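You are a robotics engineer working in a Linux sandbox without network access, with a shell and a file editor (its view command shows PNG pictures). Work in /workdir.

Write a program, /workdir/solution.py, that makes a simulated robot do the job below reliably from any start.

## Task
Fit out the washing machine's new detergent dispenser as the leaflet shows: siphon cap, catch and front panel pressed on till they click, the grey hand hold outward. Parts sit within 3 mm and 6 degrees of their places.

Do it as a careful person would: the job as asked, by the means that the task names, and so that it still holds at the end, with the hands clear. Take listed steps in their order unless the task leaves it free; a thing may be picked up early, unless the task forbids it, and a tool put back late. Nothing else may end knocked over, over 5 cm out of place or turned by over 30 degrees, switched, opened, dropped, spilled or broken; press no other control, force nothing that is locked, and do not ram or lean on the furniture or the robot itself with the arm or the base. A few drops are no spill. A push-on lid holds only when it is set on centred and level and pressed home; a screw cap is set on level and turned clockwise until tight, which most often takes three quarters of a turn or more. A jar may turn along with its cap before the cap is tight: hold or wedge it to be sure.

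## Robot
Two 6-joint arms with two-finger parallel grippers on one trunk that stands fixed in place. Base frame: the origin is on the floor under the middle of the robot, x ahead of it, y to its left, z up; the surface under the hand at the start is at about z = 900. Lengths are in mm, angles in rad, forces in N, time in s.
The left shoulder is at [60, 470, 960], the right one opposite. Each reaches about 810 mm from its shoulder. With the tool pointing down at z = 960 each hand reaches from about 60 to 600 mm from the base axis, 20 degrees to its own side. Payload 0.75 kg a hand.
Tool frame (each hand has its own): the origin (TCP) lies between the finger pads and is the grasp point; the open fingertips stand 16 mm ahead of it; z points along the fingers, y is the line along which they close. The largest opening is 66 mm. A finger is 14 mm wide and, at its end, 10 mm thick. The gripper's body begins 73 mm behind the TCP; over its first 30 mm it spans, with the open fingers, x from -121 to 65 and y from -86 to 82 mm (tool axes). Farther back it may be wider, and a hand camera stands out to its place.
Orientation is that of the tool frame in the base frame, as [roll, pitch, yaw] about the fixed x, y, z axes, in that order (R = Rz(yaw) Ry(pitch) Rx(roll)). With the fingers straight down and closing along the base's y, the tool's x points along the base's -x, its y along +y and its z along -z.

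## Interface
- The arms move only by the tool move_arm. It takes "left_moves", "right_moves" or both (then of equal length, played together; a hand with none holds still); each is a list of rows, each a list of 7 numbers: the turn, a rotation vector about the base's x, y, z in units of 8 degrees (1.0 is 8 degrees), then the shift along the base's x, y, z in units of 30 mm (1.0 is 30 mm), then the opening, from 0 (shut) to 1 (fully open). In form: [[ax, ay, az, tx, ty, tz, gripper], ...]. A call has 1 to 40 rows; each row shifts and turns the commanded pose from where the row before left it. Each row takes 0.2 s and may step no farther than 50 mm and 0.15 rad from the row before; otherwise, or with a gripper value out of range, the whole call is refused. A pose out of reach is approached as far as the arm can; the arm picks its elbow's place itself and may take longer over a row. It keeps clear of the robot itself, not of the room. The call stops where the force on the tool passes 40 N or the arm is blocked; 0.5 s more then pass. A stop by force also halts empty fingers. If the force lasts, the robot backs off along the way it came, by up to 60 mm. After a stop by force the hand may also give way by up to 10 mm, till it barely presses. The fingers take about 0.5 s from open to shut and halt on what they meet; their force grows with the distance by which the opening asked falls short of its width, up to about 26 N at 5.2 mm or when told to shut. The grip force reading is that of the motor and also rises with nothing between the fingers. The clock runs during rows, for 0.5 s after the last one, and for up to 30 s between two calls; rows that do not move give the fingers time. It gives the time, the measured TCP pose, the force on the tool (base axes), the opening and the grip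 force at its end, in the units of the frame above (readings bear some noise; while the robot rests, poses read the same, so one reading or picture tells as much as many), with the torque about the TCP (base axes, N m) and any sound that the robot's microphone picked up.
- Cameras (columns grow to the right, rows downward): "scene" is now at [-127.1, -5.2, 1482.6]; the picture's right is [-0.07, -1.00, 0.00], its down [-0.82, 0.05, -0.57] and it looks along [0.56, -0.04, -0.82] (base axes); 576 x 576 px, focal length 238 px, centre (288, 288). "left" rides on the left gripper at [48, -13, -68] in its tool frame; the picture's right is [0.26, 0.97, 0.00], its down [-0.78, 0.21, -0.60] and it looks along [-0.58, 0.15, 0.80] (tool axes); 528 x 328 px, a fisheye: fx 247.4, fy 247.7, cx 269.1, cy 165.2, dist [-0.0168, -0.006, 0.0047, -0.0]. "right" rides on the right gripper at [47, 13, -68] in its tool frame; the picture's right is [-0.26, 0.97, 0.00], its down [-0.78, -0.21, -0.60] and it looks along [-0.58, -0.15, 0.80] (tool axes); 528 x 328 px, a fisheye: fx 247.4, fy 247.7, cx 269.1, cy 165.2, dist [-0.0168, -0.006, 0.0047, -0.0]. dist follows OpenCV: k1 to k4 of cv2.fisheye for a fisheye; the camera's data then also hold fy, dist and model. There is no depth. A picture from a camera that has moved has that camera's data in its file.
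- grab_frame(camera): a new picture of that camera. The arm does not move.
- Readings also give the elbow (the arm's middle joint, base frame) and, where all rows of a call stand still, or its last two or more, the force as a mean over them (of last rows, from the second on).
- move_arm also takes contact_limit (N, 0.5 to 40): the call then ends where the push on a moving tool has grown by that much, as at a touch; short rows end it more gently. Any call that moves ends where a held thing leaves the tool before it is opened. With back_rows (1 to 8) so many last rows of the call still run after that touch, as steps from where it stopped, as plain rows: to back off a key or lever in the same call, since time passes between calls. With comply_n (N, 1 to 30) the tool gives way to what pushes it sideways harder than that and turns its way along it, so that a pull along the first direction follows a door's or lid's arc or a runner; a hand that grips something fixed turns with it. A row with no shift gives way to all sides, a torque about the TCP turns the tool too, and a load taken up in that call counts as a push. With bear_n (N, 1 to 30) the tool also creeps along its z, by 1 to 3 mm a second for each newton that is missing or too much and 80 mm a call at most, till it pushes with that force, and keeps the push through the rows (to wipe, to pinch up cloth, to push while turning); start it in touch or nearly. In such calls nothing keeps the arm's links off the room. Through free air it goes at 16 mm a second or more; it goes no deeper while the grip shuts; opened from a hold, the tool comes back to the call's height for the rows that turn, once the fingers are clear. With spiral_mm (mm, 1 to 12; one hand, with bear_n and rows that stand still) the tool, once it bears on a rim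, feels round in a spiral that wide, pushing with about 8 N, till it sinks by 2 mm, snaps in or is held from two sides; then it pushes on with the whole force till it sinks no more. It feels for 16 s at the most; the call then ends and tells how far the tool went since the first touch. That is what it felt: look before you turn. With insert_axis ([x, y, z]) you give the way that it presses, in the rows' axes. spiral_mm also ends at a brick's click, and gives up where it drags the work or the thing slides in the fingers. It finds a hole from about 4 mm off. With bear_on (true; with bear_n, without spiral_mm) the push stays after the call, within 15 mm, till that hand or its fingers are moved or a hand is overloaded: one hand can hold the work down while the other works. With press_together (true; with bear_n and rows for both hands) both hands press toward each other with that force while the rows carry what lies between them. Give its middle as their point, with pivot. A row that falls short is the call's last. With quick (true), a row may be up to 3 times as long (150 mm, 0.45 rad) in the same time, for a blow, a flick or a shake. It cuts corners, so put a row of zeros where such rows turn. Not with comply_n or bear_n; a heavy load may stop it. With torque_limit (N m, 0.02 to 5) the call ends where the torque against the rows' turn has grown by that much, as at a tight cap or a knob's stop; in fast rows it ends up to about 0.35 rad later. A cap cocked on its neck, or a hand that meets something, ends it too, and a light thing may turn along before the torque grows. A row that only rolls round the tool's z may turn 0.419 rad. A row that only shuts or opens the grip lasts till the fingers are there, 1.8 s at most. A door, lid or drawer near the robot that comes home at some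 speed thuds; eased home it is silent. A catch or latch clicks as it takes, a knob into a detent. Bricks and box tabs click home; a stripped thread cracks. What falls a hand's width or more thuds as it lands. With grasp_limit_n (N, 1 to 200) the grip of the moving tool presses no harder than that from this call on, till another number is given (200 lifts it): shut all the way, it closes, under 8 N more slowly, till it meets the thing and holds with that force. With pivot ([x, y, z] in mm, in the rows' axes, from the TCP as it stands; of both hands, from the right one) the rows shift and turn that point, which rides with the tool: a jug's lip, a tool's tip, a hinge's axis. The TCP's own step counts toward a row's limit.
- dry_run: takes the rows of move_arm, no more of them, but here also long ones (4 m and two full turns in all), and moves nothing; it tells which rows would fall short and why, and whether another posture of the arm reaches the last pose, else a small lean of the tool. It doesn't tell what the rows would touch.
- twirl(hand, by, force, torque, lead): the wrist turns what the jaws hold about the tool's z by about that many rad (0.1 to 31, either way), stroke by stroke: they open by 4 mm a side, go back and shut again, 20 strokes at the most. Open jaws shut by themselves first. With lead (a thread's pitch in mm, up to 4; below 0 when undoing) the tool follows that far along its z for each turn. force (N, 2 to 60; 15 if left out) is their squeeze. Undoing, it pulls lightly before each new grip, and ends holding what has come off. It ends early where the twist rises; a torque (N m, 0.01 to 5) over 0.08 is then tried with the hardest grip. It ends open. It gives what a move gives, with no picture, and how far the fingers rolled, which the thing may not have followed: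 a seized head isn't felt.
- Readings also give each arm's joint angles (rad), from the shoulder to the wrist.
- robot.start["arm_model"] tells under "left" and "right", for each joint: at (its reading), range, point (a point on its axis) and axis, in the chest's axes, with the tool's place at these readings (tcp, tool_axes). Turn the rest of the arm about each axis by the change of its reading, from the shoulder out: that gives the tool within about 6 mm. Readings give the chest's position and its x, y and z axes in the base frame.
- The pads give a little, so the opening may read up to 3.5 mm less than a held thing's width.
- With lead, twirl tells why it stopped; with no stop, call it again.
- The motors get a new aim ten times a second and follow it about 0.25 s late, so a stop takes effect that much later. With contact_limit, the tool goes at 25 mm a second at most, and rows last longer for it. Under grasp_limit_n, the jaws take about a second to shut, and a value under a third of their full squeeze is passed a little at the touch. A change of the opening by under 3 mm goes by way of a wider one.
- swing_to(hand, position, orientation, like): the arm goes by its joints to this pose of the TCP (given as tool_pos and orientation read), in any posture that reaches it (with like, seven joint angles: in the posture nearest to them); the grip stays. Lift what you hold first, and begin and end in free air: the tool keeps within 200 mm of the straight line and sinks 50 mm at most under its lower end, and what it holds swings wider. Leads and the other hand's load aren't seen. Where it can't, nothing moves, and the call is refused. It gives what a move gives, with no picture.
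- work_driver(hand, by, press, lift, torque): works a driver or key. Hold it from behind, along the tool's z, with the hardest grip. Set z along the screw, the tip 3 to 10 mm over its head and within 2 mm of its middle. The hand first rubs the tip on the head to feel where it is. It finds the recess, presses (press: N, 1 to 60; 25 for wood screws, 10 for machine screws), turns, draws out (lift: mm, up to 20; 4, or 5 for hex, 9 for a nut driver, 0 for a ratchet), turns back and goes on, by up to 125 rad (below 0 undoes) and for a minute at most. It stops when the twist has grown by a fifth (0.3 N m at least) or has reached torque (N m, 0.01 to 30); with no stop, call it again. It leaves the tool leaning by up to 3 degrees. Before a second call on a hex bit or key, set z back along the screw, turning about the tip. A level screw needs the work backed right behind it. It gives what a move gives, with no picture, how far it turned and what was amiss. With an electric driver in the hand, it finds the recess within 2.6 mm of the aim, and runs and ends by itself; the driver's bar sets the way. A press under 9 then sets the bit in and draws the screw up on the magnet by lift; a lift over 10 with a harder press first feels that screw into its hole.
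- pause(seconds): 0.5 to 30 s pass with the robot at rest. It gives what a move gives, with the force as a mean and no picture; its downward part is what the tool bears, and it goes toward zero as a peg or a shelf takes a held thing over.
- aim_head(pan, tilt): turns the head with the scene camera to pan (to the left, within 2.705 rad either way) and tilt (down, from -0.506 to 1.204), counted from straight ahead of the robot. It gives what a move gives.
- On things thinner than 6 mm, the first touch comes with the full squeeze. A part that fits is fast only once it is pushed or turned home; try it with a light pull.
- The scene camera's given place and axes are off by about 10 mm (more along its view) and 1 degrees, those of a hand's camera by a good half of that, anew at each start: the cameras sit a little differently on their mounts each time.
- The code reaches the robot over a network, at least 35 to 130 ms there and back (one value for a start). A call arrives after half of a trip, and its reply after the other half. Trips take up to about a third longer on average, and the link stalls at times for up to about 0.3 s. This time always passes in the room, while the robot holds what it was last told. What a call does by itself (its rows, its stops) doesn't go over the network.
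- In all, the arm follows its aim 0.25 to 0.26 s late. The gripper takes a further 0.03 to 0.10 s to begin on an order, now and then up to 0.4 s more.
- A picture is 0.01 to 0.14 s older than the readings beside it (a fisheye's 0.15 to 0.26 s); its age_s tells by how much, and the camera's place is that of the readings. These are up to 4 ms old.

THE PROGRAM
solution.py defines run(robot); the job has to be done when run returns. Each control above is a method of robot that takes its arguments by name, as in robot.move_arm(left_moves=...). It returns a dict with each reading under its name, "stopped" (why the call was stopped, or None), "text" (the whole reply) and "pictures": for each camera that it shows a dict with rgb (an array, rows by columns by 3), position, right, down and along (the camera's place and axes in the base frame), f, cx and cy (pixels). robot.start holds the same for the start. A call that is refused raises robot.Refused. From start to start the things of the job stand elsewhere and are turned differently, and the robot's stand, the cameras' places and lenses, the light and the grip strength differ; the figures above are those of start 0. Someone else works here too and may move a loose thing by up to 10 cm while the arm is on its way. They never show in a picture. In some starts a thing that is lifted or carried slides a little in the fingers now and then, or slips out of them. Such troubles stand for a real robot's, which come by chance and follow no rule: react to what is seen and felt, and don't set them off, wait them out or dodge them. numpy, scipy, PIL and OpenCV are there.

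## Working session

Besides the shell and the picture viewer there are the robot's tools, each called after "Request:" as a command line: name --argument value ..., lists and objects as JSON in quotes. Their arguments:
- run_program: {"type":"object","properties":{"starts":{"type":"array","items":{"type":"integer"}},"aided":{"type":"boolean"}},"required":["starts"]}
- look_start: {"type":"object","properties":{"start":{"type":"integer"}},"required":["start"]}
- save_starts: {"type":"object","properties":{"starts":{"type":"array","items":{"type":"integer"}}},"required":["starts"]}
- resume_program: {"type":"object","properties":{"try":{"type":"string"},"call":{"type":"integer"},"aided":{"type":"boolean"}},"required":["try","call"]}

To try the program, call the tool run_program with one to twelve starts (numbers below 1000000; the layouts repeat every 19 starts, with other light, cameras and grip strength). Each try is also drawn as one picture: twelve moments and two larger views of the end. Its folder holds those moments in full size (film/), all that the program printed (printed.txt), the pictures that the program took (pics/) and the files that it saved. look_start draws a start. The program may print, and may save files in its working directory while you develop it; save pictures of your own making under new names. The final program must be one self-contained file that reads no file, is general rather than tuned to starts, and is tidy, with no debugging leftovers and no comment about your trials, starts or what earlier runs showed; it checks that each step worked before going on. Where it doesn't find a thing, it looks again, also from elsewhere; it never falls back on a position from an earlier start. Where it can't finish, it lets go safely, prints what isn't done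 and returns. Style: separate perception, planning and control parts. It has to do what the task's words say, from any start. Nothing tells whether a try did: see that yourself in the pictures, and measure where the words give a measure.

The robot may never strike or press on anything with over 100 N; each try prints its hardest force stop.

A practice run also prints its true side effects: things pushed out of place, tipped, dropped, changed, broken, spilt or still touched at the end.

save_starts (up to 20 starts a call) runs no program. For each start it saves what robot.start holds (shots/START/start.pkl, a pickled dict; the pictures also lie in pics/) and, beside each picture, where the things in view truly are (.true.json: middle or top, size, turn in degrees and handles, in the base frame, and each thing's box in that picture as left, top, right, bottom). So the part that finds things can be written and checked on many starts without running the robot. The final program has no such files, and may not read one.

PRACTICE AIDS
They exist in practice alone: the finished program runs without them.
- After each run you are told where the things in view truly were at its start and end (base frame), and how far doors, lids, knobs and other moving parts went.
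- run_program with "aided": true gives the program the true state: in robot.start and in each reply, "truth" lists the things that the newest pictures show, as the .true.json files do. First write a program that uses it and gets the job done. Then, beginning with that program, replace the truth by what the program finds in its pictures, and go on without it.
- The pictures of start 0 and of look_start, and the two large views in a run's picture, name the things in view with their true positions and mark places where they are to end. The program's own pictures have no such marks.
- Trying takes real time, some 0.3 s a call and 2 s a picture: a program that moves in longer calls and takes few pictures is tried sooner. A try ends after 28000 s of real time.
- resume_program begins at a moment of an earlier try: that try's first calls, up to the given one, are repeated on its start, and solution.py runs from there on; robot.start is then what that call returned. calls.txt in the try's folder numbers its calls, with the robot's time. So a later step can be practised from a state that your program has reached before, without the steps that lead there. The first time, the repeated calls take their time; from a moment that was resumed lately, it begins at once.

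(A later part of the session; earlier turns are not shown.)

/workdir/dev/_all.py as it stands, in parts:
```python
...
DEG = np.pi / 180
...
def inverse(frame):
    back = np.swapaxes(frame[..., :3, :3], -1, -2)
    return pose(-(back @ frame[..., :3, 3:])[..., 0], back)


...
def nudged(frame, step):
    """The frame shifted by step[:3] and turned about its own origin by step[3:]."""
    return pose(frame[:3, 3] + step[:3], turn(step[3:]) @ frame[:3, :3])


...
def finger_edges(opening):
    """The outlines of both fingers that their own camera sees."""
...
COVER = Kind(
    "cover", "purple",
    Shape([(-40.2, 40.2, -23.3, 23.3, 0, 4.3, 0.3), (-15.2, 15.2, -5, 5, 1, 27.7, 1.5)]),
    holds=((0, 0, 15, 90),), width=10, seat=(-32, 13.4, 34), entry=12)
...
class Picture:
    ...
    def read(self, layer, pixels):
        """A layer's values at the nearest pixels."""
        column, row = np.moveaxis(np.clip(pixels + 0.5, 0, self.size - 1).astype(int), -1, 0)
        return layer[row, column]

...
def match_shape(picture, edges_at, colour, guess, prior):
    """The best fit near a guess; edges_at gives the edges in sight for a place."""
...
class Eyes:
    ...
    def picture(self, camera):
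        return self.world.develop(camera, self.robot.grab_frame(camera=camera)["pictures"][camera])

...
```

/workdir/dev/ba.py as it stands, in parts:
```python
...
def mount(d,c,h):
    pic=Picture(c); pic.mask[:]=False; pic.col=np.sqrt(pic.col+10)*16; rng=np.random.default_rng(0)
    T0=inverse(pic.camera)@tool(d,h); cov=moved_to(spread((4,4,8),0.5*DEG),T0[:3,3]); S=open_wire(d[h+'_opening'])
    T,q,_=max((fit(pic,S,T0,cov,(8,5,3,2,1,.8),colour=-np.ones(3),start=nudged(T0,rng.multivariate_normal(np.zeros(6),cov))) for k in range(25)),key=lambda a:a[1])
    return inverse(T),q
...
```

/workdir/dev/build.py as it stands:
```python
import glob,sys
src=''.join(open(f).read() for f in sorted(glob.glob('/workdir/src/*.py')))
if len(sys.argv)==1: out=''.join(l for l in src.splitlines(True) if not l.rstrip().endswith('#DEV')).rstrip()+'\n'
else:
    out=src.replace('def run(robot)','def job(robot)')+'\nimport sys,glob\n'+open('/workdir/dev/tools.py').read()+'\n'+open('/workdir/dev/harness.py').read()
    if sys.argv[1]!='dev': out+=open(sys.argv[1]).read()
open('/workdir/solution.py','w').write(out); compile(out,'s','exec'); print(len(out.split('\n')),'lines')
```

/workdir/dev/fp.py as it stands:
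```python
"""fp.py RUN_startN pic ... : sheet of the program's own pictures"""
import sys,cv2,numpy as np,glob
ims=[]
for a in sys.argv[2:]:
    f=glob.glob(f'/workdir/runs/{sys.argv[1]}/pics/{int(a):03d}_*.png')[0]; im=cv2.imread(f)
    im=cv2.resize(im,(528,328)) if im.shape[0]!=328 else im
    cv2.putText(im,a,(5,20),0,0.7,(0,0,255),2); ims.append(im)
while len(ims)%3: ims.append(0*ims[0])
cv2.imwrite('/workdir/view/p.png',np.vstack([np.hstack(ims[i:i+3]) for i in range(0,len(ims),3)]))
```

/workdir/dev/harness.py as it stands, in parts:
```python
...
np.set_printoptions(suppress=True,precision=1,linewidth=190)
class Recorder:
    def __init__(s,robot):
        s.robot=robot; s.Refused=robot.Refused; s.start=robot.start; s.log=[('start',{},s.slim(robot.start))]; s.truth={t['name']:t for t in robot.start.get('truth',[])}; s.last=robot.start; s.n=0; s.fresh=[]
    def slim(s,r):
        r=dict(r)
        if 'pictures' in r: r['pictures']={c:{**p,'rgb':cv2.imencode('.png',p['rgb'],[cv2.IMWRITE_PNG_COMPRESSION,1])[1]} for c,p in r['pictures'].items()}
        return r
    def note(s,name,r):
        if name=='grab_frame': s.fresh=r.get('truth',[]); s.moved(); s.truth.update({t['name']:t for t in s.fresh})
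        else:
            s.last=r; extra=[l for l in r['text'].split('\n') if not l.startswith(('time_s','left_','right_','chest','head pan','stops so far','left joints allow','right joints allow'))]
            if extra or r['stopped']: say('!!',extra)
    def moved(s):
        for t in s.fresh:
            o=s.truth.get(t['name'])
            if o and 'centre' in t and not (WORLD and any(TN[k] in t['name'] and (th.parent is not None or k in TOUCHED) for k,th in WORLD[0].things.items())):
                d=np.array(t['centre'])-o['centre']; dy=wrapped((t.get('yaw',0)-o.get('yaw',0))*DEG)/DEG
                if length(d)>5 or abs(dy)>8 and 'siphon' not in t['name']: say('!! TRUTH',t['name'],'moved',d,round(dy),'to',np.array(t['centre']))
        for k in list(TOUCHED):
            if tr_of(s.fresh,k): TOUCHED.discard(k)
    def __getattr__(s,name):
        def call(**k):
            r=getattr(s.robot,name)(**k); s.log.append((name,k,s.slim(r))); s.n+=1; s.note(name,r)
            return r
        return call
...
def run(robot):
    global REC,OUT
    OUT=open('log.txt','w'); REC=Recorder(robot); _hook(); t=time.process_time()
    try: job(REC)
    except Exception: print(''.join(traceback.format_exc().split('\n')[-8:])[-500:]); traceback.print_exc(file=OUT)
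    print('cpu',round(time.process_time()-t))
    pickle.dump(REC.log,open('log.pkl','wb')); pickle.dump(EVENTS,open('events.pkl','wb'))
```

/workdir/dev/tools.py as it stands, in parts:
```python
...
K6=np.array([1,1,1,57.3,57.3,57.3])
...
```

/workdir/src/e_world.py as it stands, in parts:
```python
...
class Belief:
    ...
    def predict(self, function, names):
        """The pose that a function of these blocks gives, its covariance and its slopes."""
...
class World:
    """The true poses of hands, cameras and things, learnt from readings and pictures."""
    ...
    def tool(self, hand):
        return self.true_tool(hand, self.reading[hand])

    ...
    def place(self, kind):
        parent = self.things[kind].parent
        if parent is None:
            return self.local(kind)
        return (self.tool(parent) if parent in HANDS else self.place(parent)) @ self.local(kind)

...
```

View /workdir/view/p.png

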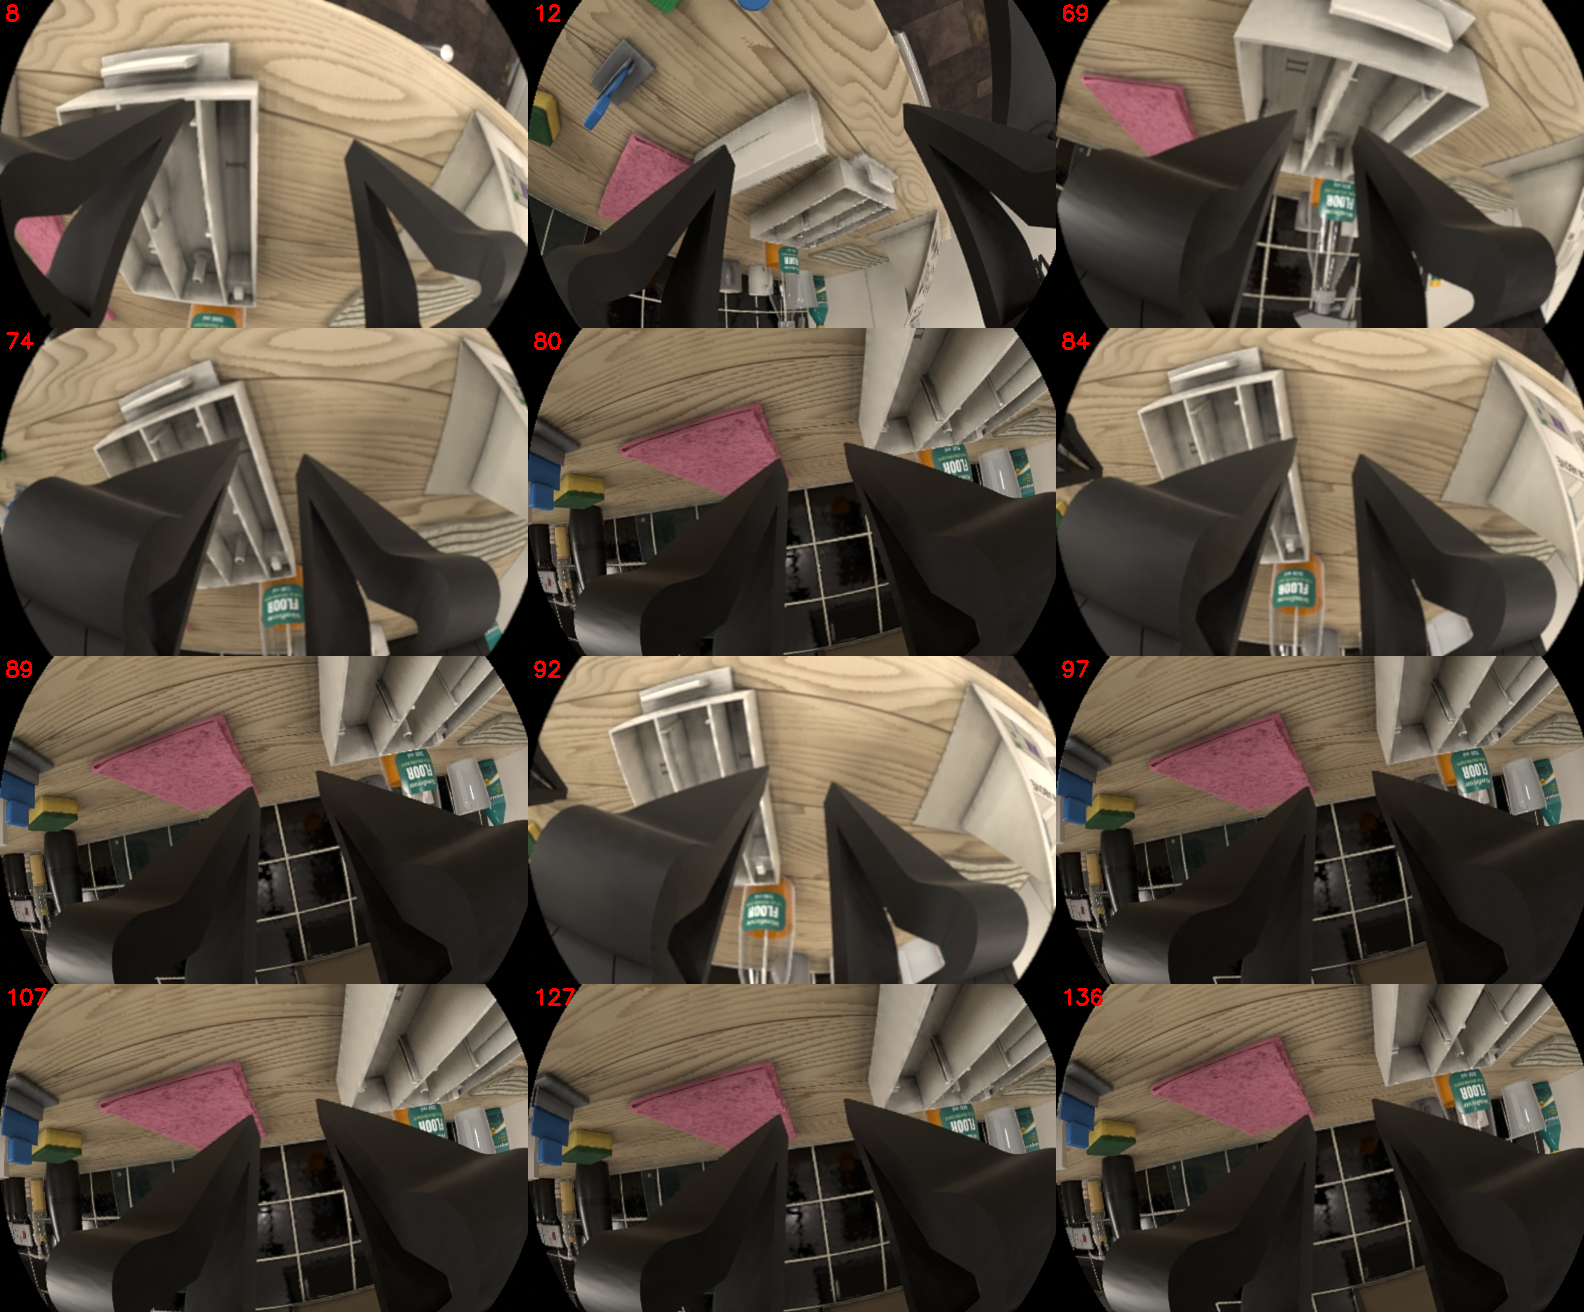

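```bash
cd /workdir && python3 dev/fp.py 036_start82 6 15 17 179 183 191 194 197 201; python3 - <<'EOF'
p='/workdir/dev/harness.py'
s=open(p).read()
if 'LIMIT' not in s:
    s=s.replace("            r=getattr(s.robot,name)(**k);","            if s.n>=LIMIT: raise Enough()\n            r=getattr(s.robot,name)(**k);")
    s=s.replace("class Recorder:","LIMIT=10**6\nclass Enough(BaseException): pass\nclass Recorder:")
    s=s.replace("    except Exception: print(","    except Enough: pass\n    except Exception: print(")
    open(p,'w').write(s)
EOF
echo "LIMIT=80" > /tmp/lim.py; python3 dev/build.py /tmp/lim.py
```

```text
2340 lines
```

View /workdir/view/p.png

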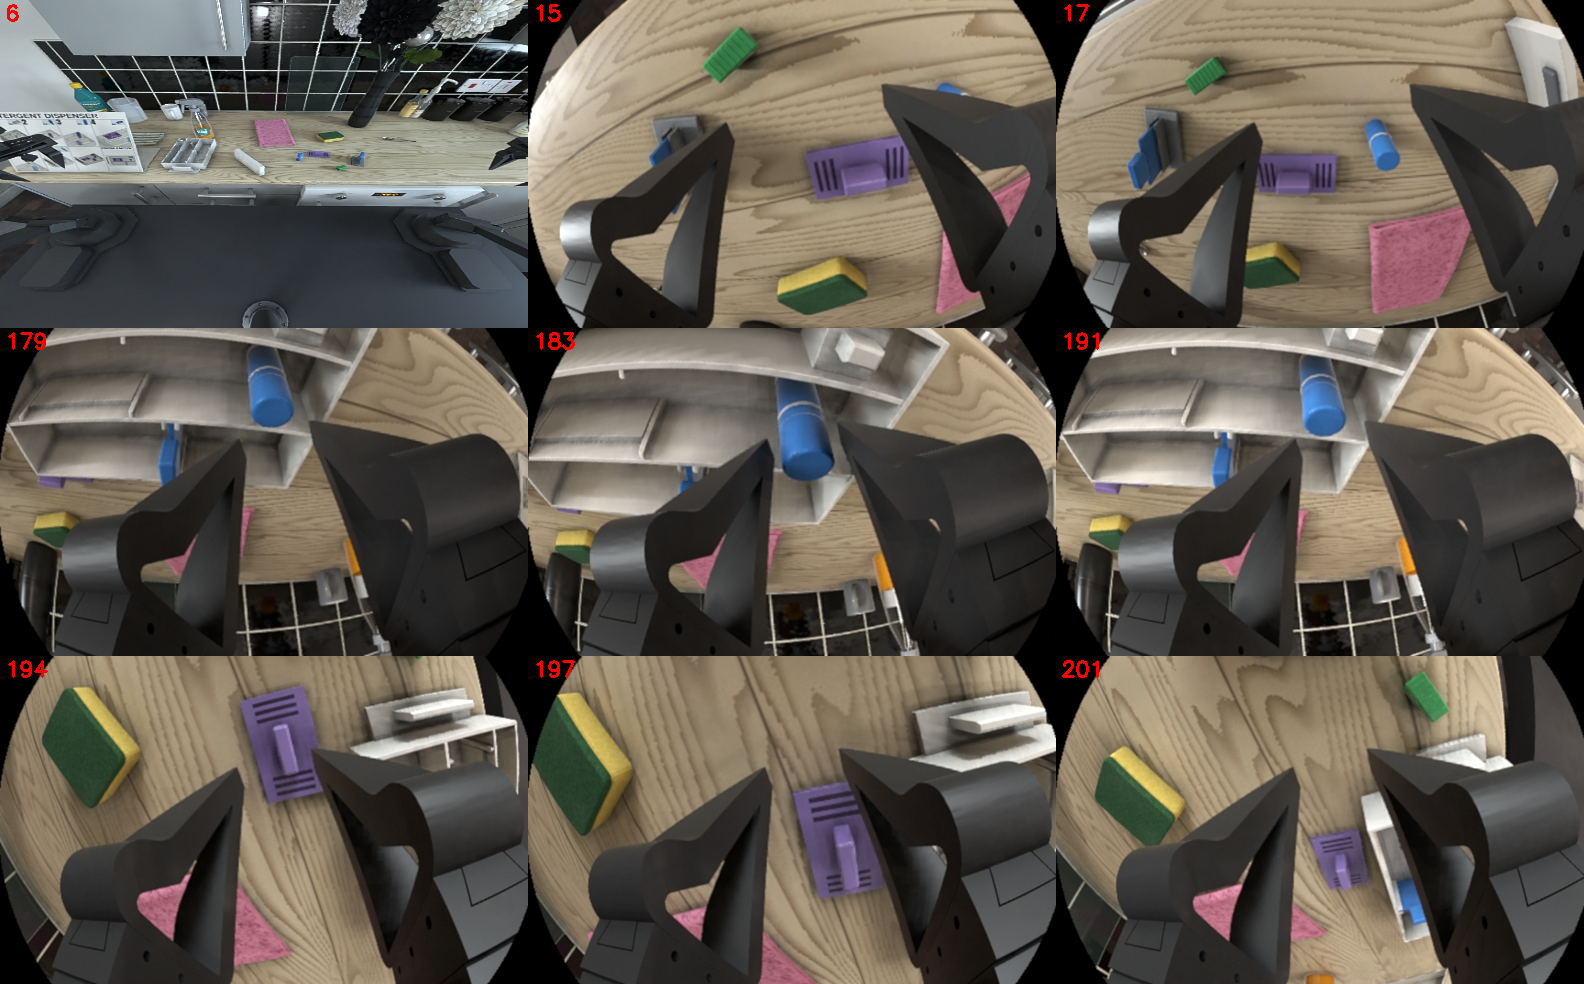

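Request:
run_program --starts '[77,81]' --aided true

```text
start 77: the program ran to its end; ended at 146 s after 80 calls; force stops 1, the hardest at 40 N; side effects: none; picture: runs/037_start77/film.png
truly, at the start (base frame, mm): white detergent dispenser middle [417.0, 104.0, 925.0], turned -45.0 degrees; blue liquid flap middle [366.0, -316.0, 936.0], turned -99.0 degrees; purple softener cover middle [423.0, -107.0, 914.0], turned 11.0 degrees; blue siphon cap middle [461.0, -296.0, 926.0], turned -82.0 degrees; green release catch middle [428.0, -482.0, 911.0], turned 95.0 degrees; dispenser front panel middle [418.0, -173.0, 934.0], turned -87.0 degrees; flap stand middle [366.0, -316.0, 911.0], turned -99.0 degrees; floor spray bottle head middle [639.0, 167.0, 1036.0], turned -78.0 degrees; floor spray bottle trigger middle [632.0, 197.0, 1114.0], turned to -0.0 degrees (shut 0.0, open 20.0); oven mode dial middle [249.0, -360.0, 798.0], turned to 0.0 degrees (shut 0.0, open 270.0); floor spray bottle middle [640.0, 160.0, 1003.0], turned -78.0 degrees; top drawer middle [506.0, 35.0, 772.0], slid to 0.0 (shut 0.0, open 475.0); sponge middle [630.0, -370.0, 916.0]
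truly, at the end (base frame, mm): white detergent dispenser middle [417.0, 104.0, 925.0], turned -45.0 degrees; blue liquid flap middle [366.0, -316.0, 936.0], turned -99.0 degrees; purple softener cover middle [423.0, -109.0, 914.0], turned 11.0 degrees; blue siphon cap middle [461.0, -296.0, 926.0], turned -82.0 degrees; green release catch middle [428.0, -482.0, 911.0], turned 95.0 degrees; dispenser front panel middle [418.0, -173.0, 934.0], turned -87.0 degrees; flap stand middle [366.0, -316.0, 911.0], turned -99.0 degrees; top drawer middle [506.0, 35.0, 772.0], slid to 0.0 (shut 0.0, open 475.0); microfibre cloth middle [700.0, -130.0, 906.0]; leaflet middle [419.0, 564.0, 1033.0], turned -92.0 degrees; sponge middle [630.0, -370.0, 916.0]; oven mode dial middle [249.0, -360.0, 798.0], turned to 0.0 degrees (shut 0.0, open 270.0); floor spray bottle middle [640.0, 160.0, 1003.0], turned -78.0 degrees; second drawer middle [506.0, 35.0, 630.0], slid to 0.0 (shut 0.0, open 475.0); floor spray bottle head middle [639.0, 167.0, 1036.0], turned -78.0 degrees; floor spray bottle trigger middle [632.0, 197.0, 1114.0], turned to -0.0 degrees (shut 0.0, open 20.0)
truly, parts that move: floor spray bottle trigger turns from 0 (shut) to 20 (open) degrees: -0 at the start, -0 to -0 on the way, -0 at the end; oven mode dial turns from 0 (shut) to 270 (open) degrees: 0 at the start, 0 to 0 on the way, 0 at the end; top drawer slides from 0 (shut) to 475 (open) mm: 0 at the start, 0 to 0 on the way, 0 at the end; oven temperature dial turns from 0 (shut) to 260 (open) degrees: 0 at the start, 0 to 0 on the way, 0 at the end; second drawer slides from 0 (shut) to 475 (open) mm: 0 at the start, 0 to 0 on the way, 0 at the end
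The right hand moves the cover.
Setback: the hand did not get to the cover.
The right hand moves the cover.
Setback: the hand did not get to the cover.
The right hand moves the cover.
Setback: the right hand was stopped.
The right hand moves the cover.
Setback: the hand did not get to the cover.
The right hand moves the cover.
cpu 33

start 81: the program ran to its end; ended at 169 s after 80 calls; force stops 0; side effects: dd flap is still touched; picture: runs/037_start81/film.png
truly, at the start (base frame, mm): white detergent dispenser middle [524.0, 181.0, 925.0], turned 14.0 degrees; blue liquid flap middle [593.0, -220.0, 936.0], turned -98.0 degrees; purple softener cover middle [474.0, -350.0, 914.0], turned 116.0 degrees; blue siphon cap middle [445.0, -187.0, 926.0], turned 69.0 degrees; green release catch middle [496.0, -234.0, 911.0], turned -88.0 degrees; dispenser front panel middle [556.0, -70.0, 934.0], turned -94.0 degrees; oven temperature dial middle [349.0, -650.0, 798.0], turned to 0.0 degrees (shut 0.0, open 260.0)
truly, at the end (base frame, mm): white detergent dispenser middle [503.0, -33.0, 925.0], turned -108.0 degrees; blue liquid flap middle [456.0, -53.0, 990.0], turned -108.0 degrees; purple softener cover middle [474.0, -350.0, 914.0], turned 116.0 degrees; blue siphon cap middle [445.0, -187.0, 926.0], turned 69.0 degrees; green release catch middle [496.0, -234.0, 911.0], turned -88.0 degrees; dispenser front panel middle [599.0, -365.0, 934.0], turned -31.0 degrees; flap stand middle [593.0, -220.0, 911.0], turned -98.0 degrees; top drawer middle [606.0, 85.0, 772.0], slid to 0.0 (shut 0.0, open 475.0); oven mode dial middle [349.0, -310.0, 798.0], turned to 0.0 degrees (shut 0.0, open 270.0); leaflet middle [508.0, 595.0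, 1033.0], turned -92.0 degrees; microfibre cloth middle [800.0, -80.0, 906.0]; floor spray bottle middle [740.0, 210.0, 1003.0], turned -78.0 degrees; sponge middle [730.0, -320.0, 916.0]; floor spray bottle head middle [739.0, 217.0, 1036.0], turned -78.0 degrees; floor spray bottle trigger middle [732.0, 247.0, 1114.0], turned to -0.0 degrees (shut 0.0, open 20.0); second drawer middle [606.0, 85.0, 630.0], slid to 0.0 (shut 0.0, open 475.0)
truly, parts that move: oven temperature dial turns from 0 (shut) to 260 (open) degrees: 0 at the start, 0 to 0 on the way, 0 at the end; oven mode dial turns from 0 (shut) to 270 (open) degrees: 0 at the start, 0 to 0 on the way, 0 at the end; top drawer slides from 0 (shut) to 475 (open) mm: 0 at the start, 0 to 0 on the way, 0 at the end; floor spray bottle trigger turns from 0 (shut) to 20 (open) degrees: -0 at the start, -0 to -0 on the way, -0 at the end; second drawer slides from 0 (shut) to 475 (open) mm: 0 at the start, 0 to 0 on the way, 0 at the end
The right hand moves the front panel.
Setback: the front panel is not where it was.
The right hand moves the front panel.
The left hand moves the dispenser.
The right hand fits the flap.
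cpu 40
```

```bash
cd /workdir && cut -c1-170 runs/037_start77/log.txt | head -60; cat dev/calls.py
```

```text
[4 t=12] see s dispe ok q=0.94 s=1 n=335 d=809 err [-2.9 4.1 0. 1.3]
[4 t=12] see s front ok q=0.91 s=0 n=83 d=823 err [-1.9 4.5 -0.2 0.8]
[4 t=12] see s cover ok q=0.86 s=1 n=47 d=814 err [-2.5 4.3 -0.2 1.5]
[4 t=12] see s catch ok q=0.72 s=1 n=18 d=944 err [3.1 4.8 0.2 16.6]
[4 t=12] see s sipho ok q=0.83 s=0 n=20 d=885 err [-0.2 5.2 0.1 0. ]
[4 t=12] see s flap ok q=0.74 s=2 n=22 d=828 err [-0.5 5.2 0. 0.4]
[6 t=23] see l dispe ok q=0.87 s=1 n=679 d=216 err [-3.9 -1.4 -0. -1.2]
[8 t=33] see r front ok q=0.92 s=6 n=235 d=213 err [-6.3 1.3 -0.2 3.5]
[8 t=33] see r cover ok q=0.72 s=0 n=125 d=238 err [-8.4 2.7 -0.2 3.3]
[8 t=33] see r flap ok q=0.87 s=1 n=86 d=214 err [2.8 -1. -0.1 2.7]
[10 t=45] see r catch ok q=0.85 s=1 n=71 d=200 err [0.8 -0.4 0.1 2.5]
[10 t=45] see r sipho ok q=0.84 s=2 n=72 d=228 err [-10. 0.1 0.2 0. ]
[10 t=45] see s dispe ok q=0.94 s=1 n=234 d=809 err [-2.6 2.6 -0. 0.8]
[10 t=45] see s front ok q=0.90 s=4 n=83 d=823 err [-3.1 1.7 -0.1 1. ]
[10 t=45] see s cover ok q=0.86 s=0 n=47 d=814 err [-3.4 1.7 -0.2 1.1]
[10 t=45] see s catch ok q=0.75 s=1 n=18 d=946 err [-0.5 0.8 0.1 0.8]
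[10 t=45] see s sipho ok q=0.84 s=1 n=20 d=885 err [-3.3 1.6 0.2 0. ]
[10 t=45] see s flap ok q=0.71 s=0 n=24 d=831 err [-0.9 0. -0.1 0.6]
[10 t=45] MOVE cover right  [483. -390.] 60 lean 12
[14 t=59] see r cover ok q=0.91 s=2 n=187 d=147 err [-3.1 1.8 -0.2 0.9]
[16 t=60] see r cover ok q=0.79 s=1 n=183 d=115 err [-2.9 1.8 -0.2 0.9]
[27 t=74] SETBACK the hand did not get to the cover
[27 t=74] MOVE cover right  [333. -420.] 90 lean 0
[30 t=78] !! TRUTH purple softener cover moved [-4. -4. 0.] 0 to [419. -111. 914.]
[30 t=78] see r cover ok q=0.91 s=18 n=191 d=158 err [-0.6 4.6 -0.1 0.9] step [-4.6 -5.1 -3.6 0.7 -0.4 -0.1]
[32 t=79] see r cover ok q=0.77 s=2 n=184 d=116 err [-1. 4.3 -0.1 0.9]
[43 t=93] SETBACK the hand did not get to the cover
[43 t=93] MOVE cover right  [483. -390.] 60 lean 12
[46 t=101] see r cover ok q=0.90 s=22 n=207 d=155 err [-2.9 2.9 -0.1 0.8] step [-1.8 7.7 5.1 -0.7 0.4 0.1]
[48 t=103] see r cover ok q=0.83 s=3 n=211 d=120 err [-3.2 2.9 -0.1 0.8]
[58 t=114] !! ['stopped in row 2 (right hand): the force on the tool passed its limit at 40 N (the readings are from after the stop); the commanded pose is now the measur
[60 t=117] SETBACK the right hand was stopped
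[60 t=117] MOVE cover right  [333. -420.] -90 lean 0
[63 t=121] see r cover ok q=0.90 s=8 n=223 d=153 err [-4.4 1.8 -0.1 0.9] step [-1. 3.6 2.5 -0. 0.4 -0.2]
[65 t=122] see r cover ok q=0.80 s=2 n=208 d=115 err [-4.5 1.7 -0.1 0.9]
[76 t=136] SETBACK the hand did not get to the cover
[76 t=136] MOVE cover right  [483. -390.] -60 lean 24
[79 t=144] see r cover ok q=0.76 s=11 n=179 d=134 err [-6.3 1.8 -0.1 0.8] step [-4.5 4.1 1.9 -0.4 -0.3 -0.1]
import pickle,numpy as np,sys
np.set_printoptions(suppress=True,precision=1,linewidth=200)
L=pickle.load(open(f'/workdir/runs/{sys.argv[1]}/log.pkl','rb'))
for rg in sys.argv[3:]:
  a,b=map(int,rg.split('-'))
  for i in range(a,b+1):
    n,k,r=L[i]
    if n=='move_arm':
        h='right' if 'right_moves' in k else 'left'
        rows=np.array(k[h+'_moves'])
        print(i,h[0],len(rows),'t',r['time_s'],rows[:,3:6].sum(0)*30,round(rows[-1,6],2),np.array(r[h+'_tool_pos']),np.array(r[h+'_contact_force']),r[h+'_opening'],r[h+'_gripper_force'],[l[:90] for l in r['text'].split('\n') if l.startswith(('heard','stopped'))])
    else: print(i,n,[(t['centre'],t.get('yaw'),t.get('tilt')) for t in r.get('truth',[]) if sys.argv[2] in t['name']])
  print()
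```

```bash
cd /workdir && python3 dev/calls.py 037_start77 cover 13-27 31-43 47-59 | cut -c1-190; ls runs/037_start77/film | head -20
```

```text
13 r 3 t 58.6 [0. 0. 0.] 0.45 [ 424.  -104.5  982. ] [-7.5 -9.1 -1.7] 29.8 0.1 []
14 grab_frame [([423.0, -107.0, 914.0], 11.0, 0)]
15 r 3 t 60.3 [  2.3  -6.5 -41.2] 0.45 [ 425.4 -108.3  947.5] [1.2 2.5 6.4] 29.8 0.0 []
16 grab_frame [([423.0, -107.0, 914.0], 11.0, 0)]
17 r 3 t 61.9 [  1.4  -0.6 -11.1] 0.45 [ 427.3 -109.3  935.8] [1.3 2.5 6.5] 29.8 0.1 []
18 r 4 t 63.3 [ -0.1  -0.  -20. ] 0.45 [ 429.3 -108.7  921.8] [ 6.9  8.3 16.6] 29.9 0.2 []
19 r 2 t 64.3 [-2.  -1.  -3.4] 0.45 [ 429.2 -108.7  921.8] [ 0.8  2.1 13.6] 29.9 0.1 []
20 r 2 t 65.4 [-0.6 -0.1 -3.3] 0.45 [ 429.1 -108.8  921.8] [-5.  -4.7 12.3] 29.9 0.1 []
21 r 2 t 66.5 [ 0.8  1.  -1.9] 0.45 [ 429.2 -108.8  921.8] [-9.1 -9.8 11.7] 29.9 0.1 []
22 r 2 t 67.5 [-1.7 -1.6 -5.8] 0.45 [ 429.2 -108.8  921.8] [-7.3 -9.5 14.8] 29.9 0.0 []
23 r 2 t 68.6 [-2.5 -2.6 -6.1] 0.45 [ 429.2 -108.8  921.8] [-4.  -5.1 17.9] 29.9 0.0 []
24 r 2 t 69.7 [-0.8 -0.6 -2.7] 0.45 [ 429.2 -108.8  921.7] [-0.3  0.2 23.2] 29.9 0.0 []
25 r 2 t 70.7 [-0.8 -0.6 -2.6] 0.45 [ 429.1 -108.9  921.7] [-8.8 -8.6 19.6] 29.9 0.0 []
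26 r 3 t 72.0 [0. 0. 0.] 0.45 [ 429.1 -108.9  921.7] [-7.4 -7.9 20.9] 29.9 0.1 []
27 r 9 t 74.4 [  6.6   6.8 104.8] 0.45 [ 427.5 -110.2  970.3] [-0.6 -1.2 -8.6] 30.0 0.0 []

31 r 3 t 79.1 [ -2.2  -1.8 -45.4] 0.45 [ 428.6 -109.9  946. ] [3.8 3.4 5.8] 30.0 0.2 []
32 grab_frame [([419.0, -111.0, 914.0], 11.0, 0)]
33 r 2 t 80.5 [-2.3 -2.2  5.2] 0.45 [ 425.3 -113.   932.5] [18.9 17.9  0.7] 30.0 0.0 []
34 r 5 t 82.2 [ -0.6  -0.5 -37.4] 0.45 [ 426.1 -112.3  920.9] [ 9.5  9.1 16.5] 30.0 0.0 []
35 r 2 t 83.2 [-0.2 -0.2 -4.6] 0.45 [ 426.1 -112.3  920.9] [ 1.5  2.6 16.6] 29.9 1.0 []
36 r 2 t 84.2 [-2.   1.3 -4.9] 0.45 [ 426.1 -112.2  920.8] [-6.8 -7.1 15.9] 30.3 1.3 []
37 r 2 t 85.3 [-1.2 -1.4 -5.8] 0.45 [ 426.1 -112.2  920.8] [ -9.7 -10.7  17.7] 30.3 0.9 []
38 r 2 t 86.3 [-0.2 -0.3 -4.2] 0.45 [ 426.2 -112.2  920.7] [-14.8 -13.9  17.9] 30.3 0.9 []
39 r 2 t 87.4 [ 0.5  0.4 -2.7] 0.45 [ 426.3 -112.1  920.7] [-6.  -7.  27.2] 30.3 1.0 []
40 r 2 t 88.4 [-0.3 -0.3 -2.4] 0.45 [ 426.3 -112.1  920.6] [-2.5 -4.7 31.8] 30.3 1.2 []
41 r 2 t 89.5 [-0.3  0.2 -0.4] 0.45 [ 426.4 -112.1  920.6] [-2.3 -3.3 30.9] 30.3 1.0 []
42 r 3 t 90.7 [0. 0. 0.] 0.46 [ 426.4 -112.1  920.6] [-3.5 -5.2 31.3] 30.3 1.7 []
43 r 9 t 93.2 [  7.1   6.3 108.5] 0.46 [ 429.9 -107.3  985.8] [-10.2 -10.2  -6.9] 29.7 0.0 []

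47 r 3 t 102.7 [ -7.8  -2.  -34.6] 0.45 [ 414.2 -111.5  945.3] [14.6 15.3  1.2] 29.7 0.0 []
48 grab_frame [([420.0, -110.0, 914.0], 11.0, 0)]
49 r 4 t 104.4 [ -3.    1.9 -29. ] 0.45 [ 410.  -109.5  935.7] [1.3 1.1 5.4] 29.7 0.0 []
50 r 2 t 105.6 [6.2 0.9 2.6] 0.45 [ 413.  -109.7  933.5] [-10.4  -9.3  -0.5] 29.7 0.0 []
51 r 4 t 107.0 [ -2.9  -2.6 -23.9] 0.45 [ 413.7 -108.5  921.9] [ 6.7  8.5 16.6] 29.3 0.0 []
52 r 2 t 108.1 [ 0.  -0.8 -7.9] 0.45 [ 413.8 -108.6  921.8] [-1.2  1.2 18.5] 29.3 0.1 []
53 r 2 t 109.1 [-1.  -0.6 -8.4] 0.45 [ 414.2 -108.4  921.7] [ 2.5  5.  28.2] 29.3 0.1 []
54 r 2 t 110.2 [-0.8 -0.8 -7.9] 0.45 [ 414.2 -108.3  921.5] [-8.1 -6.7 28.3] 29.3 0.0 []
55 r 2 t 111.2 [-1.3 -2.3 -8.3] 0.45 [ 414.2 -108.3  921.4] [-11.9 -12.4  29.4] 29.3 0.1 []
56 r 2 t 112.3 [-0.6 -0.7 -4.4] 0.45 [ 414.2 -108.3  921.4] [-12.9 -10.   36.3] 29.3 0.1 []
57 r 2 t 113.3 [ 0.  -0.2 -0. ] 0.45 [ 414.3 -108.3  921.3] [-13.  -10.1  36.1] 29.3 0.1 []
58 r 2 t 114.2 [ 0.  -0.2 -0. ] 0.45 [ 414.3 -108.1  921.9] [-0.5 -0.7  2.3] 29.4 0.0 ['stopped in row 2 (right hand): the force on the tool passed its limit at 40 N (the reading']
59 r 3 t 115.5 [0. 0. 0.] 0.45 [ 414.5 -108.   922. ] [-0.5  0.2  2.4] 30.1 0.0 []

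00_0s.png
01_12s.png
02_23s.png
03_45s.png
04_60s.png
05_71s.png
06_82s.png
07_93s.png
08_106s.png
09_117s.png
10_132s.png
11_146s.png
```

```bash
cd /workdir && cat dev/replay.py; cat dev/core.py | head -30; sed -n 1,100p src/b_robot.py
```

```text
"""replay.py RUN [-p a,b,c (calls to draw)] [-l last] [-z zoom box] [-x extra.py]: feeds recorded events to the present perception."""
import sys,glob
args=sys.argv[1:]; RUN='/workdir/runs/'+args[0]; opt=lambda k,d=None: args[args.index(k)+1] if k in args else d
src=''.join(open(f).read() for f in sorted(glob.glob('/workdir/src/*.py')))
src=src.replace('def run(robot)','def job(robot)')+'\nimport sys,glob\n'+open('/workdir/dev/tools.py').read()+'\n'+open('/workdir/dev/harness.py').read()
open('/workdir/dev/_all.py','w').write(src); exec(compile(src,'/workdir/dev/_all.py','exec'))
def fat(r):
    r=dict(r)
    if 'pictures' in r: r['pictures']={c:{**p,'rgb':cv2.imdecode(p['rgb'],1)} for c,p in r['pictures'].items()}
    return r
L=pickle.load(open(RUN+'/log.pkl','rb')); EV=pickle.load(open(RUN+'/events.pkl','rb'))
DRAW=[int(x) for x in opt('-p','').split(',') if x]; LAST=int(opt('-l',max(DRAW,default=10**6))); ims={}
def PICS(W,pic,kind,ma):
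    if REC.n in DRAW:
        sc=float(opt('-s',2.6)); im=overlay(W,pic,sc,flip=False); b=[int(int(v)*sc) for v in opt('-b','120,0,400,260').split(',')]; im=im[b[1]:b[3],b[0]:b[2]].copy()
        cv2.putText(im,f'{REC.n} {kind} q={ma.quality:.2f}',(4,16),0,.55,(0,255,255),2); ims[REC.n]=im
class Fake: Refused=RuntimeError; start=fat(L[0][2])
Recorder.slim=lambda s,r:None; REC=Recorder(Fake); _hook(); BY={k.name:k for k in (*KINDS,STAND)}; P={}; W=World.__new__(World)
def dec(a,first):
    if a[0]=='K': return BY[a[1]]
    if a[0]=='P': return P[a[1],a[2]]
    if a[0]=='R': r=fat(L[REC.n][2]); return r['pictures'][first] if isinstance(first,str) else r
    if a[0]=='D': return {dec(k,None):v for k,v in a[1]}
    return a[1]
if opt('-x'): exec(open(opt('-x')).read())
for n,name,a,k in EV:
    if n>LAST: break
    while REC.n<n: REC.n+=1; REC.note(L[REC.n][0],L[REC.n][2])
    if name=='say': say('#',a[0]); continue
    a=[dec(x,a[0][1] if name=='develop' else None) for x in a]
    if name in('track','locate') and a[1] not in W.things: continue
    r=getattr(W,name)(*a,**k)
    if name=='develop': P[r.name,r.n]=r
if ims: grid(list(ims.values()),'/workdir/view/a.png',int(opt('-c',3 if len(ims)>4 else 2)))
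if 'after' in globals(): after()
import glob,pickle,json,time,sys,os
exec(compile(''.join(open(f).read() for f in sorted(glob.glob('/workdir/src/*.py'))),'/workdir/dev/_all.py','exec'))
open('/workdir/dev/_all.py','w').write(''.join(open(f).read() for f in sorted(glob.glob('/workdir/src/*.py'))))
exec(open('/workdir/dev/tools.py').read())
# =============================================================================
# Geometry: the robot
# =============================================================================
HANDS = ("left", "right")
OTHER = {"left": "right", "right": "left"}
SHOULDER = {"left": np.array([60.0, 470.0, 960.0]), "right": np.array([60.0, -470.0, 960.0])}
UPPER_ARM, FOREARM, HAND_LENGTH = np.array([60.0, 0.0, 300.0]), 300.0, 200.0
JOINT_LOW = np.array([-1.6, -1.2, 0.50, -1.5, 0.30, -2.85])
JOINT_HIGH = np.array([1.6, 1.15, 2.85, 1.5, 2.10, 2.85])
FULLY_OPEN = 66.0
DOWN = np.diag([-1.0, 1.0, -1.0])
TIP_X = 2.7  # the middle of the fingertips, along the tool's x
PAD = np.array([2.0, 0.0, 9.0])  # where the fingers hold, in the tool frame


def chain(hand, joints):
    """Tool pose, elbow and wrist for one set of joint angles or for many."""
    q = np.moveaxis(np.asarray(joints, float), -1, 0)
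    swing = about(Z, q[0])
    elbow = SHOULDER[hand] + swing @ about(Y, q[1]) @ UPPER_ARM
    forearm = swing @ about(Y, q[1] + q[2])
    wrist = elbow + forearm[..., 2] * FOREARM
    rotation = forearm @ about(Z, q[3]) @ about(Y, q[4]) @ about(Z, q[5])
    return pose(wrist + rotation[..., 2] * HAND_LENGTH, rotation), elbow, wrist


def tool_at(hand, joints):
    return chain(hand, joints)[0]


def joints_for(hand, tool):
    """Elbow-up joint angles; for a pose out of reach the arm comes out straight."""
    wrist = tool[..., :3, 3] - tool[..., :3, 2] * HAND_LENGTH - SHOULDER[hand]
    upper, kink = length(UPPER_ARM), np.arctan2(UPPER_ARM[0], UPPER_ARM[2])
    cosine = (length(wrist) ** 2 - upper ** 2 - FOREARM ** 2) / (2 * upper * FOREARM)
    bend = np.arccos(np.clip(cosine, -1, 1))
    swing = np.arctan2(wrist[..., 1], wrist[..., 0])
    pitch = (np.arctan2(length(wrist[..., :2]), wrist[..., 2])
             - np.arctan2(FOREARM * np.sin(bend), upper + FOREARM * np.cos(bend)))
    rest = about(Y, -pitch - bend) @ about(Z, -swing) @ tool[..., :3, :3]
    return np.stack([swing, pitch - kink, bend + kink,
                     np.arctan2(rest[..., 1, 2], rest[..., 0, 2]),
                     np.arccos(np.clip(rest[..., 2, 2], -1, 1)),
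                     np.arctan2(rest[..., 2, 1], -rest[..., 2, 0])], -1)


def room_in(joints):
    """How far the joint nearest to the end of its working range is from it."""
    return np.minimum(joints - JOINT_LOW, JOINT_HIGH - joints).min(-1)


def jacobian(hand, joints):
    tools = tool_at(hand, joints + 1e-5 * np.eye(7, 6, -1))
    return np.array([step_between(tools[0], tool) for tool in tools[1:]]).T / 1e-5


def nod_step(hand, tool, rise):
    """The change of the joint angles by which the shoulder alone raises the tool so much."""
    return np.eye(6)[1] * rise / jacobian(hand, joints_for(hand, tool))[2, 1]


def _finger_hulls():
    """One finger, with y counted outward from its pad."""
    wedge = [(x, y, 16) for x in (-4.85, 4.85) for y in (0, 2.3)]
    wedge += [(17, 5.4, -40), (16.3, 25, -39), (-26, 5.9, -45), (-26, 22, -45)]
    root = [(x, y, z) for x, z in ((17, -39), (-26, -44), (-33, -66), (17, -76), (-33, -76))
            for y in (0.097 * (16 - z), 27)]
    knuckle = [(14.5 + 10.5 * np.cos(a), y, 10.5 * np.sin(a) - 52)
               for a in np.arange(12) * np.pi / 6 for y in (6, 26.5)]
    return [Hull(np.array(points) + TIP_X * X) for points in (wedge, root, knuckle)]


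FINGER = _finger_hulls()
HAND_BODY = Shape([(-45, 32, -88, 88, -108, -75, 0), (-123, -30, -30, 30, -130, -90, 0)],
                  [(0, 0, 42, -240, -100, 0)], spacing=20)


def hand_hides(points, eye, opening, margin, body=True):
    """Which points a hand hides from an eye, all in its tool frame."""
    eye = eye + 0 * points
    hidden = HAND_BODY.crosses(points, eye, margin) if body else np.zeros(len(points), bool)
    for side, hull in itertools.product((-1, 1), FINGER):
        ends = [a * (1, side, 1) - opening / 2 * Y for a in (points, eye)]
        hidden |= hull.crosses(*ends, margin)
    return hidden


def finger_edges(opening):
    """The outlines of both fingers that their own camera sees."""
    rows = []
    for side in (-1, 1):
        corners = np.array([(4.85, 0, 16), (-4.85, 0, 16), (-26.06, 5.75, -45),
                            (4.85, 2.3, 16), (13.3, 19.09, -24.5)])
        corners = (corners + (TIP_X, opening / 2, 0)) * (1, side, 1)
        for a, b, inward, count in ((0, 1, -Z, 10), (3, 4, -side * Y, 40), (1, 2, X, 40)):
            share = (np.arange(count)[:, None] + 0.5) / count
            along = corners[b] - corners[a]
            rows.append((corners[a] + share * along, unit(along) + 0 * share, inward + 0 * share,
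                         np.ones(count, bool), np.zeros(count, bool)))
    return Edges(*(np.concatenate(column) for column in zip(*rows)))
```

```bash
cd /workdir && cat > /tmp/x1.py <<'EOF'
_sf=World._see_fingers
def sf(self,picture):
    hand=picture.name
    guess, prior, slopes = self.belief.predict(lambda: inverse(nudged(self.mount[hand], self.belief["mount", hand])), [("mount", hand)])
    m=match_shape(picture, lambda _: finger_edges(self.opening[hand]), "dark", guess, prior)
    _sf(self,picture)
    b=self.belief.block['mount',hand]
    print('fingers',hand,REC.n,round(m.quality,2),round(m.surprise,1),'mount',self.belief['mount',hand]*K6,'sd',np.sqrt(np.diag(self.belief.covariance)[b])*K6)
World._see_fingers=sf
_feel=World.feel
def feel(self,r):
    _feel(self,r)
    if hasattr(self,'things') and COVER in self.things and REC.n in (16,17,18,19,26,34,42,51,57):
        print(REC.n,'tool',self.tool('right')[:3,3],'read',self.reading['right'][:3,3],'in cover',(inverse(self.place(COVER))@self.tool('right'))[:3,3],'mount',self.belief['mount','right']*K6,'j',self.belief['joints','right']/DEG)
World.feel=feel
EOF
python3 dev/replay.py 037_start77 -x /tmp/x1.py -p 8,14,16,32 -b 0,0,528,328 -s 1.8 2>&1 | grep -v "see s" | cut -c1-200 | head -50
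```

```text
fingers left 0 0.92 2.6 mount [ 3.1 -0.2  1.8 -0.4  0.2  0.5] sd [0.4 0.5 0.5 0.2 0.2 0.2]
fingers right 0 0.76 18.8 mount [ -8.1 -15.6  12.6  -0.3  -0.4  -1.3] sd [2.4 1.8 2.9 0.3 0.3 0.2]
fingers left 6 0.94 0.4 mount [ 3.1 -0.1  1.7 -0.4  0.2  0.6] sd [0.3 0.4 0.4 0.2 0.2 0.2]
[6 t=23] see l dispe ok q=0.87 s=1 n=679 d=216 err [-3.9 -1.4 -0. -1.2]
fingers right 8 0.81 1.0 mount [ -8.4 -15.7  12.7  -0.5  -0.4  -1.5] sd [0.5 0.5 0.7 0.2 0.2 0.2]
[8 t=33] see r front ok q=0.92 s=6 n=235 d=213 err [-6.3 1.3 -0.2 3.5]
[8 t=33] see r cover ok q=0.72 s=0 n=125 d=238 err [-8.4 2.7 -0.2 3.3]
[8 t=33] see r flap ok q=0.87 s=1 n=86 d=214 err [2.8 -1. -0.1 2.7]
fingers right 10 0.82 0.2 mount [ -8.4 -15.7  12.7  -0.5  -0.4  -1.5] sd [0.3 0.3 0.4 0.2 0.1 0.1]
[10 t=45] see r catch ok q=0.85 s=1 n=71 d=200 err [0.8 -0.4 0.1 2.5]
[10 t=45] see r sipho ok q=0.84 s=2 n=72 d=228 err [-10. 0.1 0.2 0. ]
[10 t=45] # MOVE cover right [483. -390.] 60 lean 12
[14 t=59] see r cover ok q=0.91 s=2 n=187 d=147 err [-3.1 1.8 -0.2 0.9]
[16 t=60] see r cover ok q=0.79 s=1 n=183 d=115 err [-2.9 1.8 -0.2 0.9]
17 tool [ 419.3 -104.9  944.2] read [ 427.3 -109.3  935.8] in cover [-0.7  0.5 44.2] mount [ -8.4 -15.7  12.6  -0.5  -0.5  -1.5] j [ 1.1 -0.6 -0.9 -0.5  1.9  3. ]
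18 tool [ 421.7 -104.   930.2] read [ 429.3 -108.7  921.8] in cover [ 1.8  0.8 30.2] mount [ -8.4 -15.7  12.6  -0.5  -0.5  -1.5] j [ 1.1 -0.6 -0.9 -0.5  1.9  3. ]
19 tool [ 421.6 -104.   930.2] read [ 429.2 -108.7  921.8] in cover [ 1.7  0.9 30.2] mount [ -8.4 -15.7  12.6  -0.5  -0.5  -1.5] j [ 1.1 -0.6 -0.9 -0.5  1.9  3. ]
26 tool [ 421.5 -104.2  930.1] read [ 429.1 -108.9  921.7] in cover [ 1.6  0.7 30.1] mount [ -8.4 -15.7  12.6  -0.5  -0.5  -1.5] j [ 1.1 -0.6 -0.9 -0.5  1.9  3. ]
[27 t=74] # SETBACK the hand did not get to the cover
[27 t=74] # MOVE cover right [333. -420.] 90 lean 0
[30 t=78] !! TRUTH purple softener cover moved [-4. -4. 0.] 0 to [419. -111. 914.]
[30 t=78] see r cover ok q=0.91 s=18 n=191 d=158 err [-0.6 4.6 -0.1 0.9] step [-4.6 -5.1 -3.6 0.7 -0.4 -0.1]
[32 t=79] see r cover ok q=0.77 s=2 n=184 d=116 err [-1. 4.3 -0.1 0.9]
```

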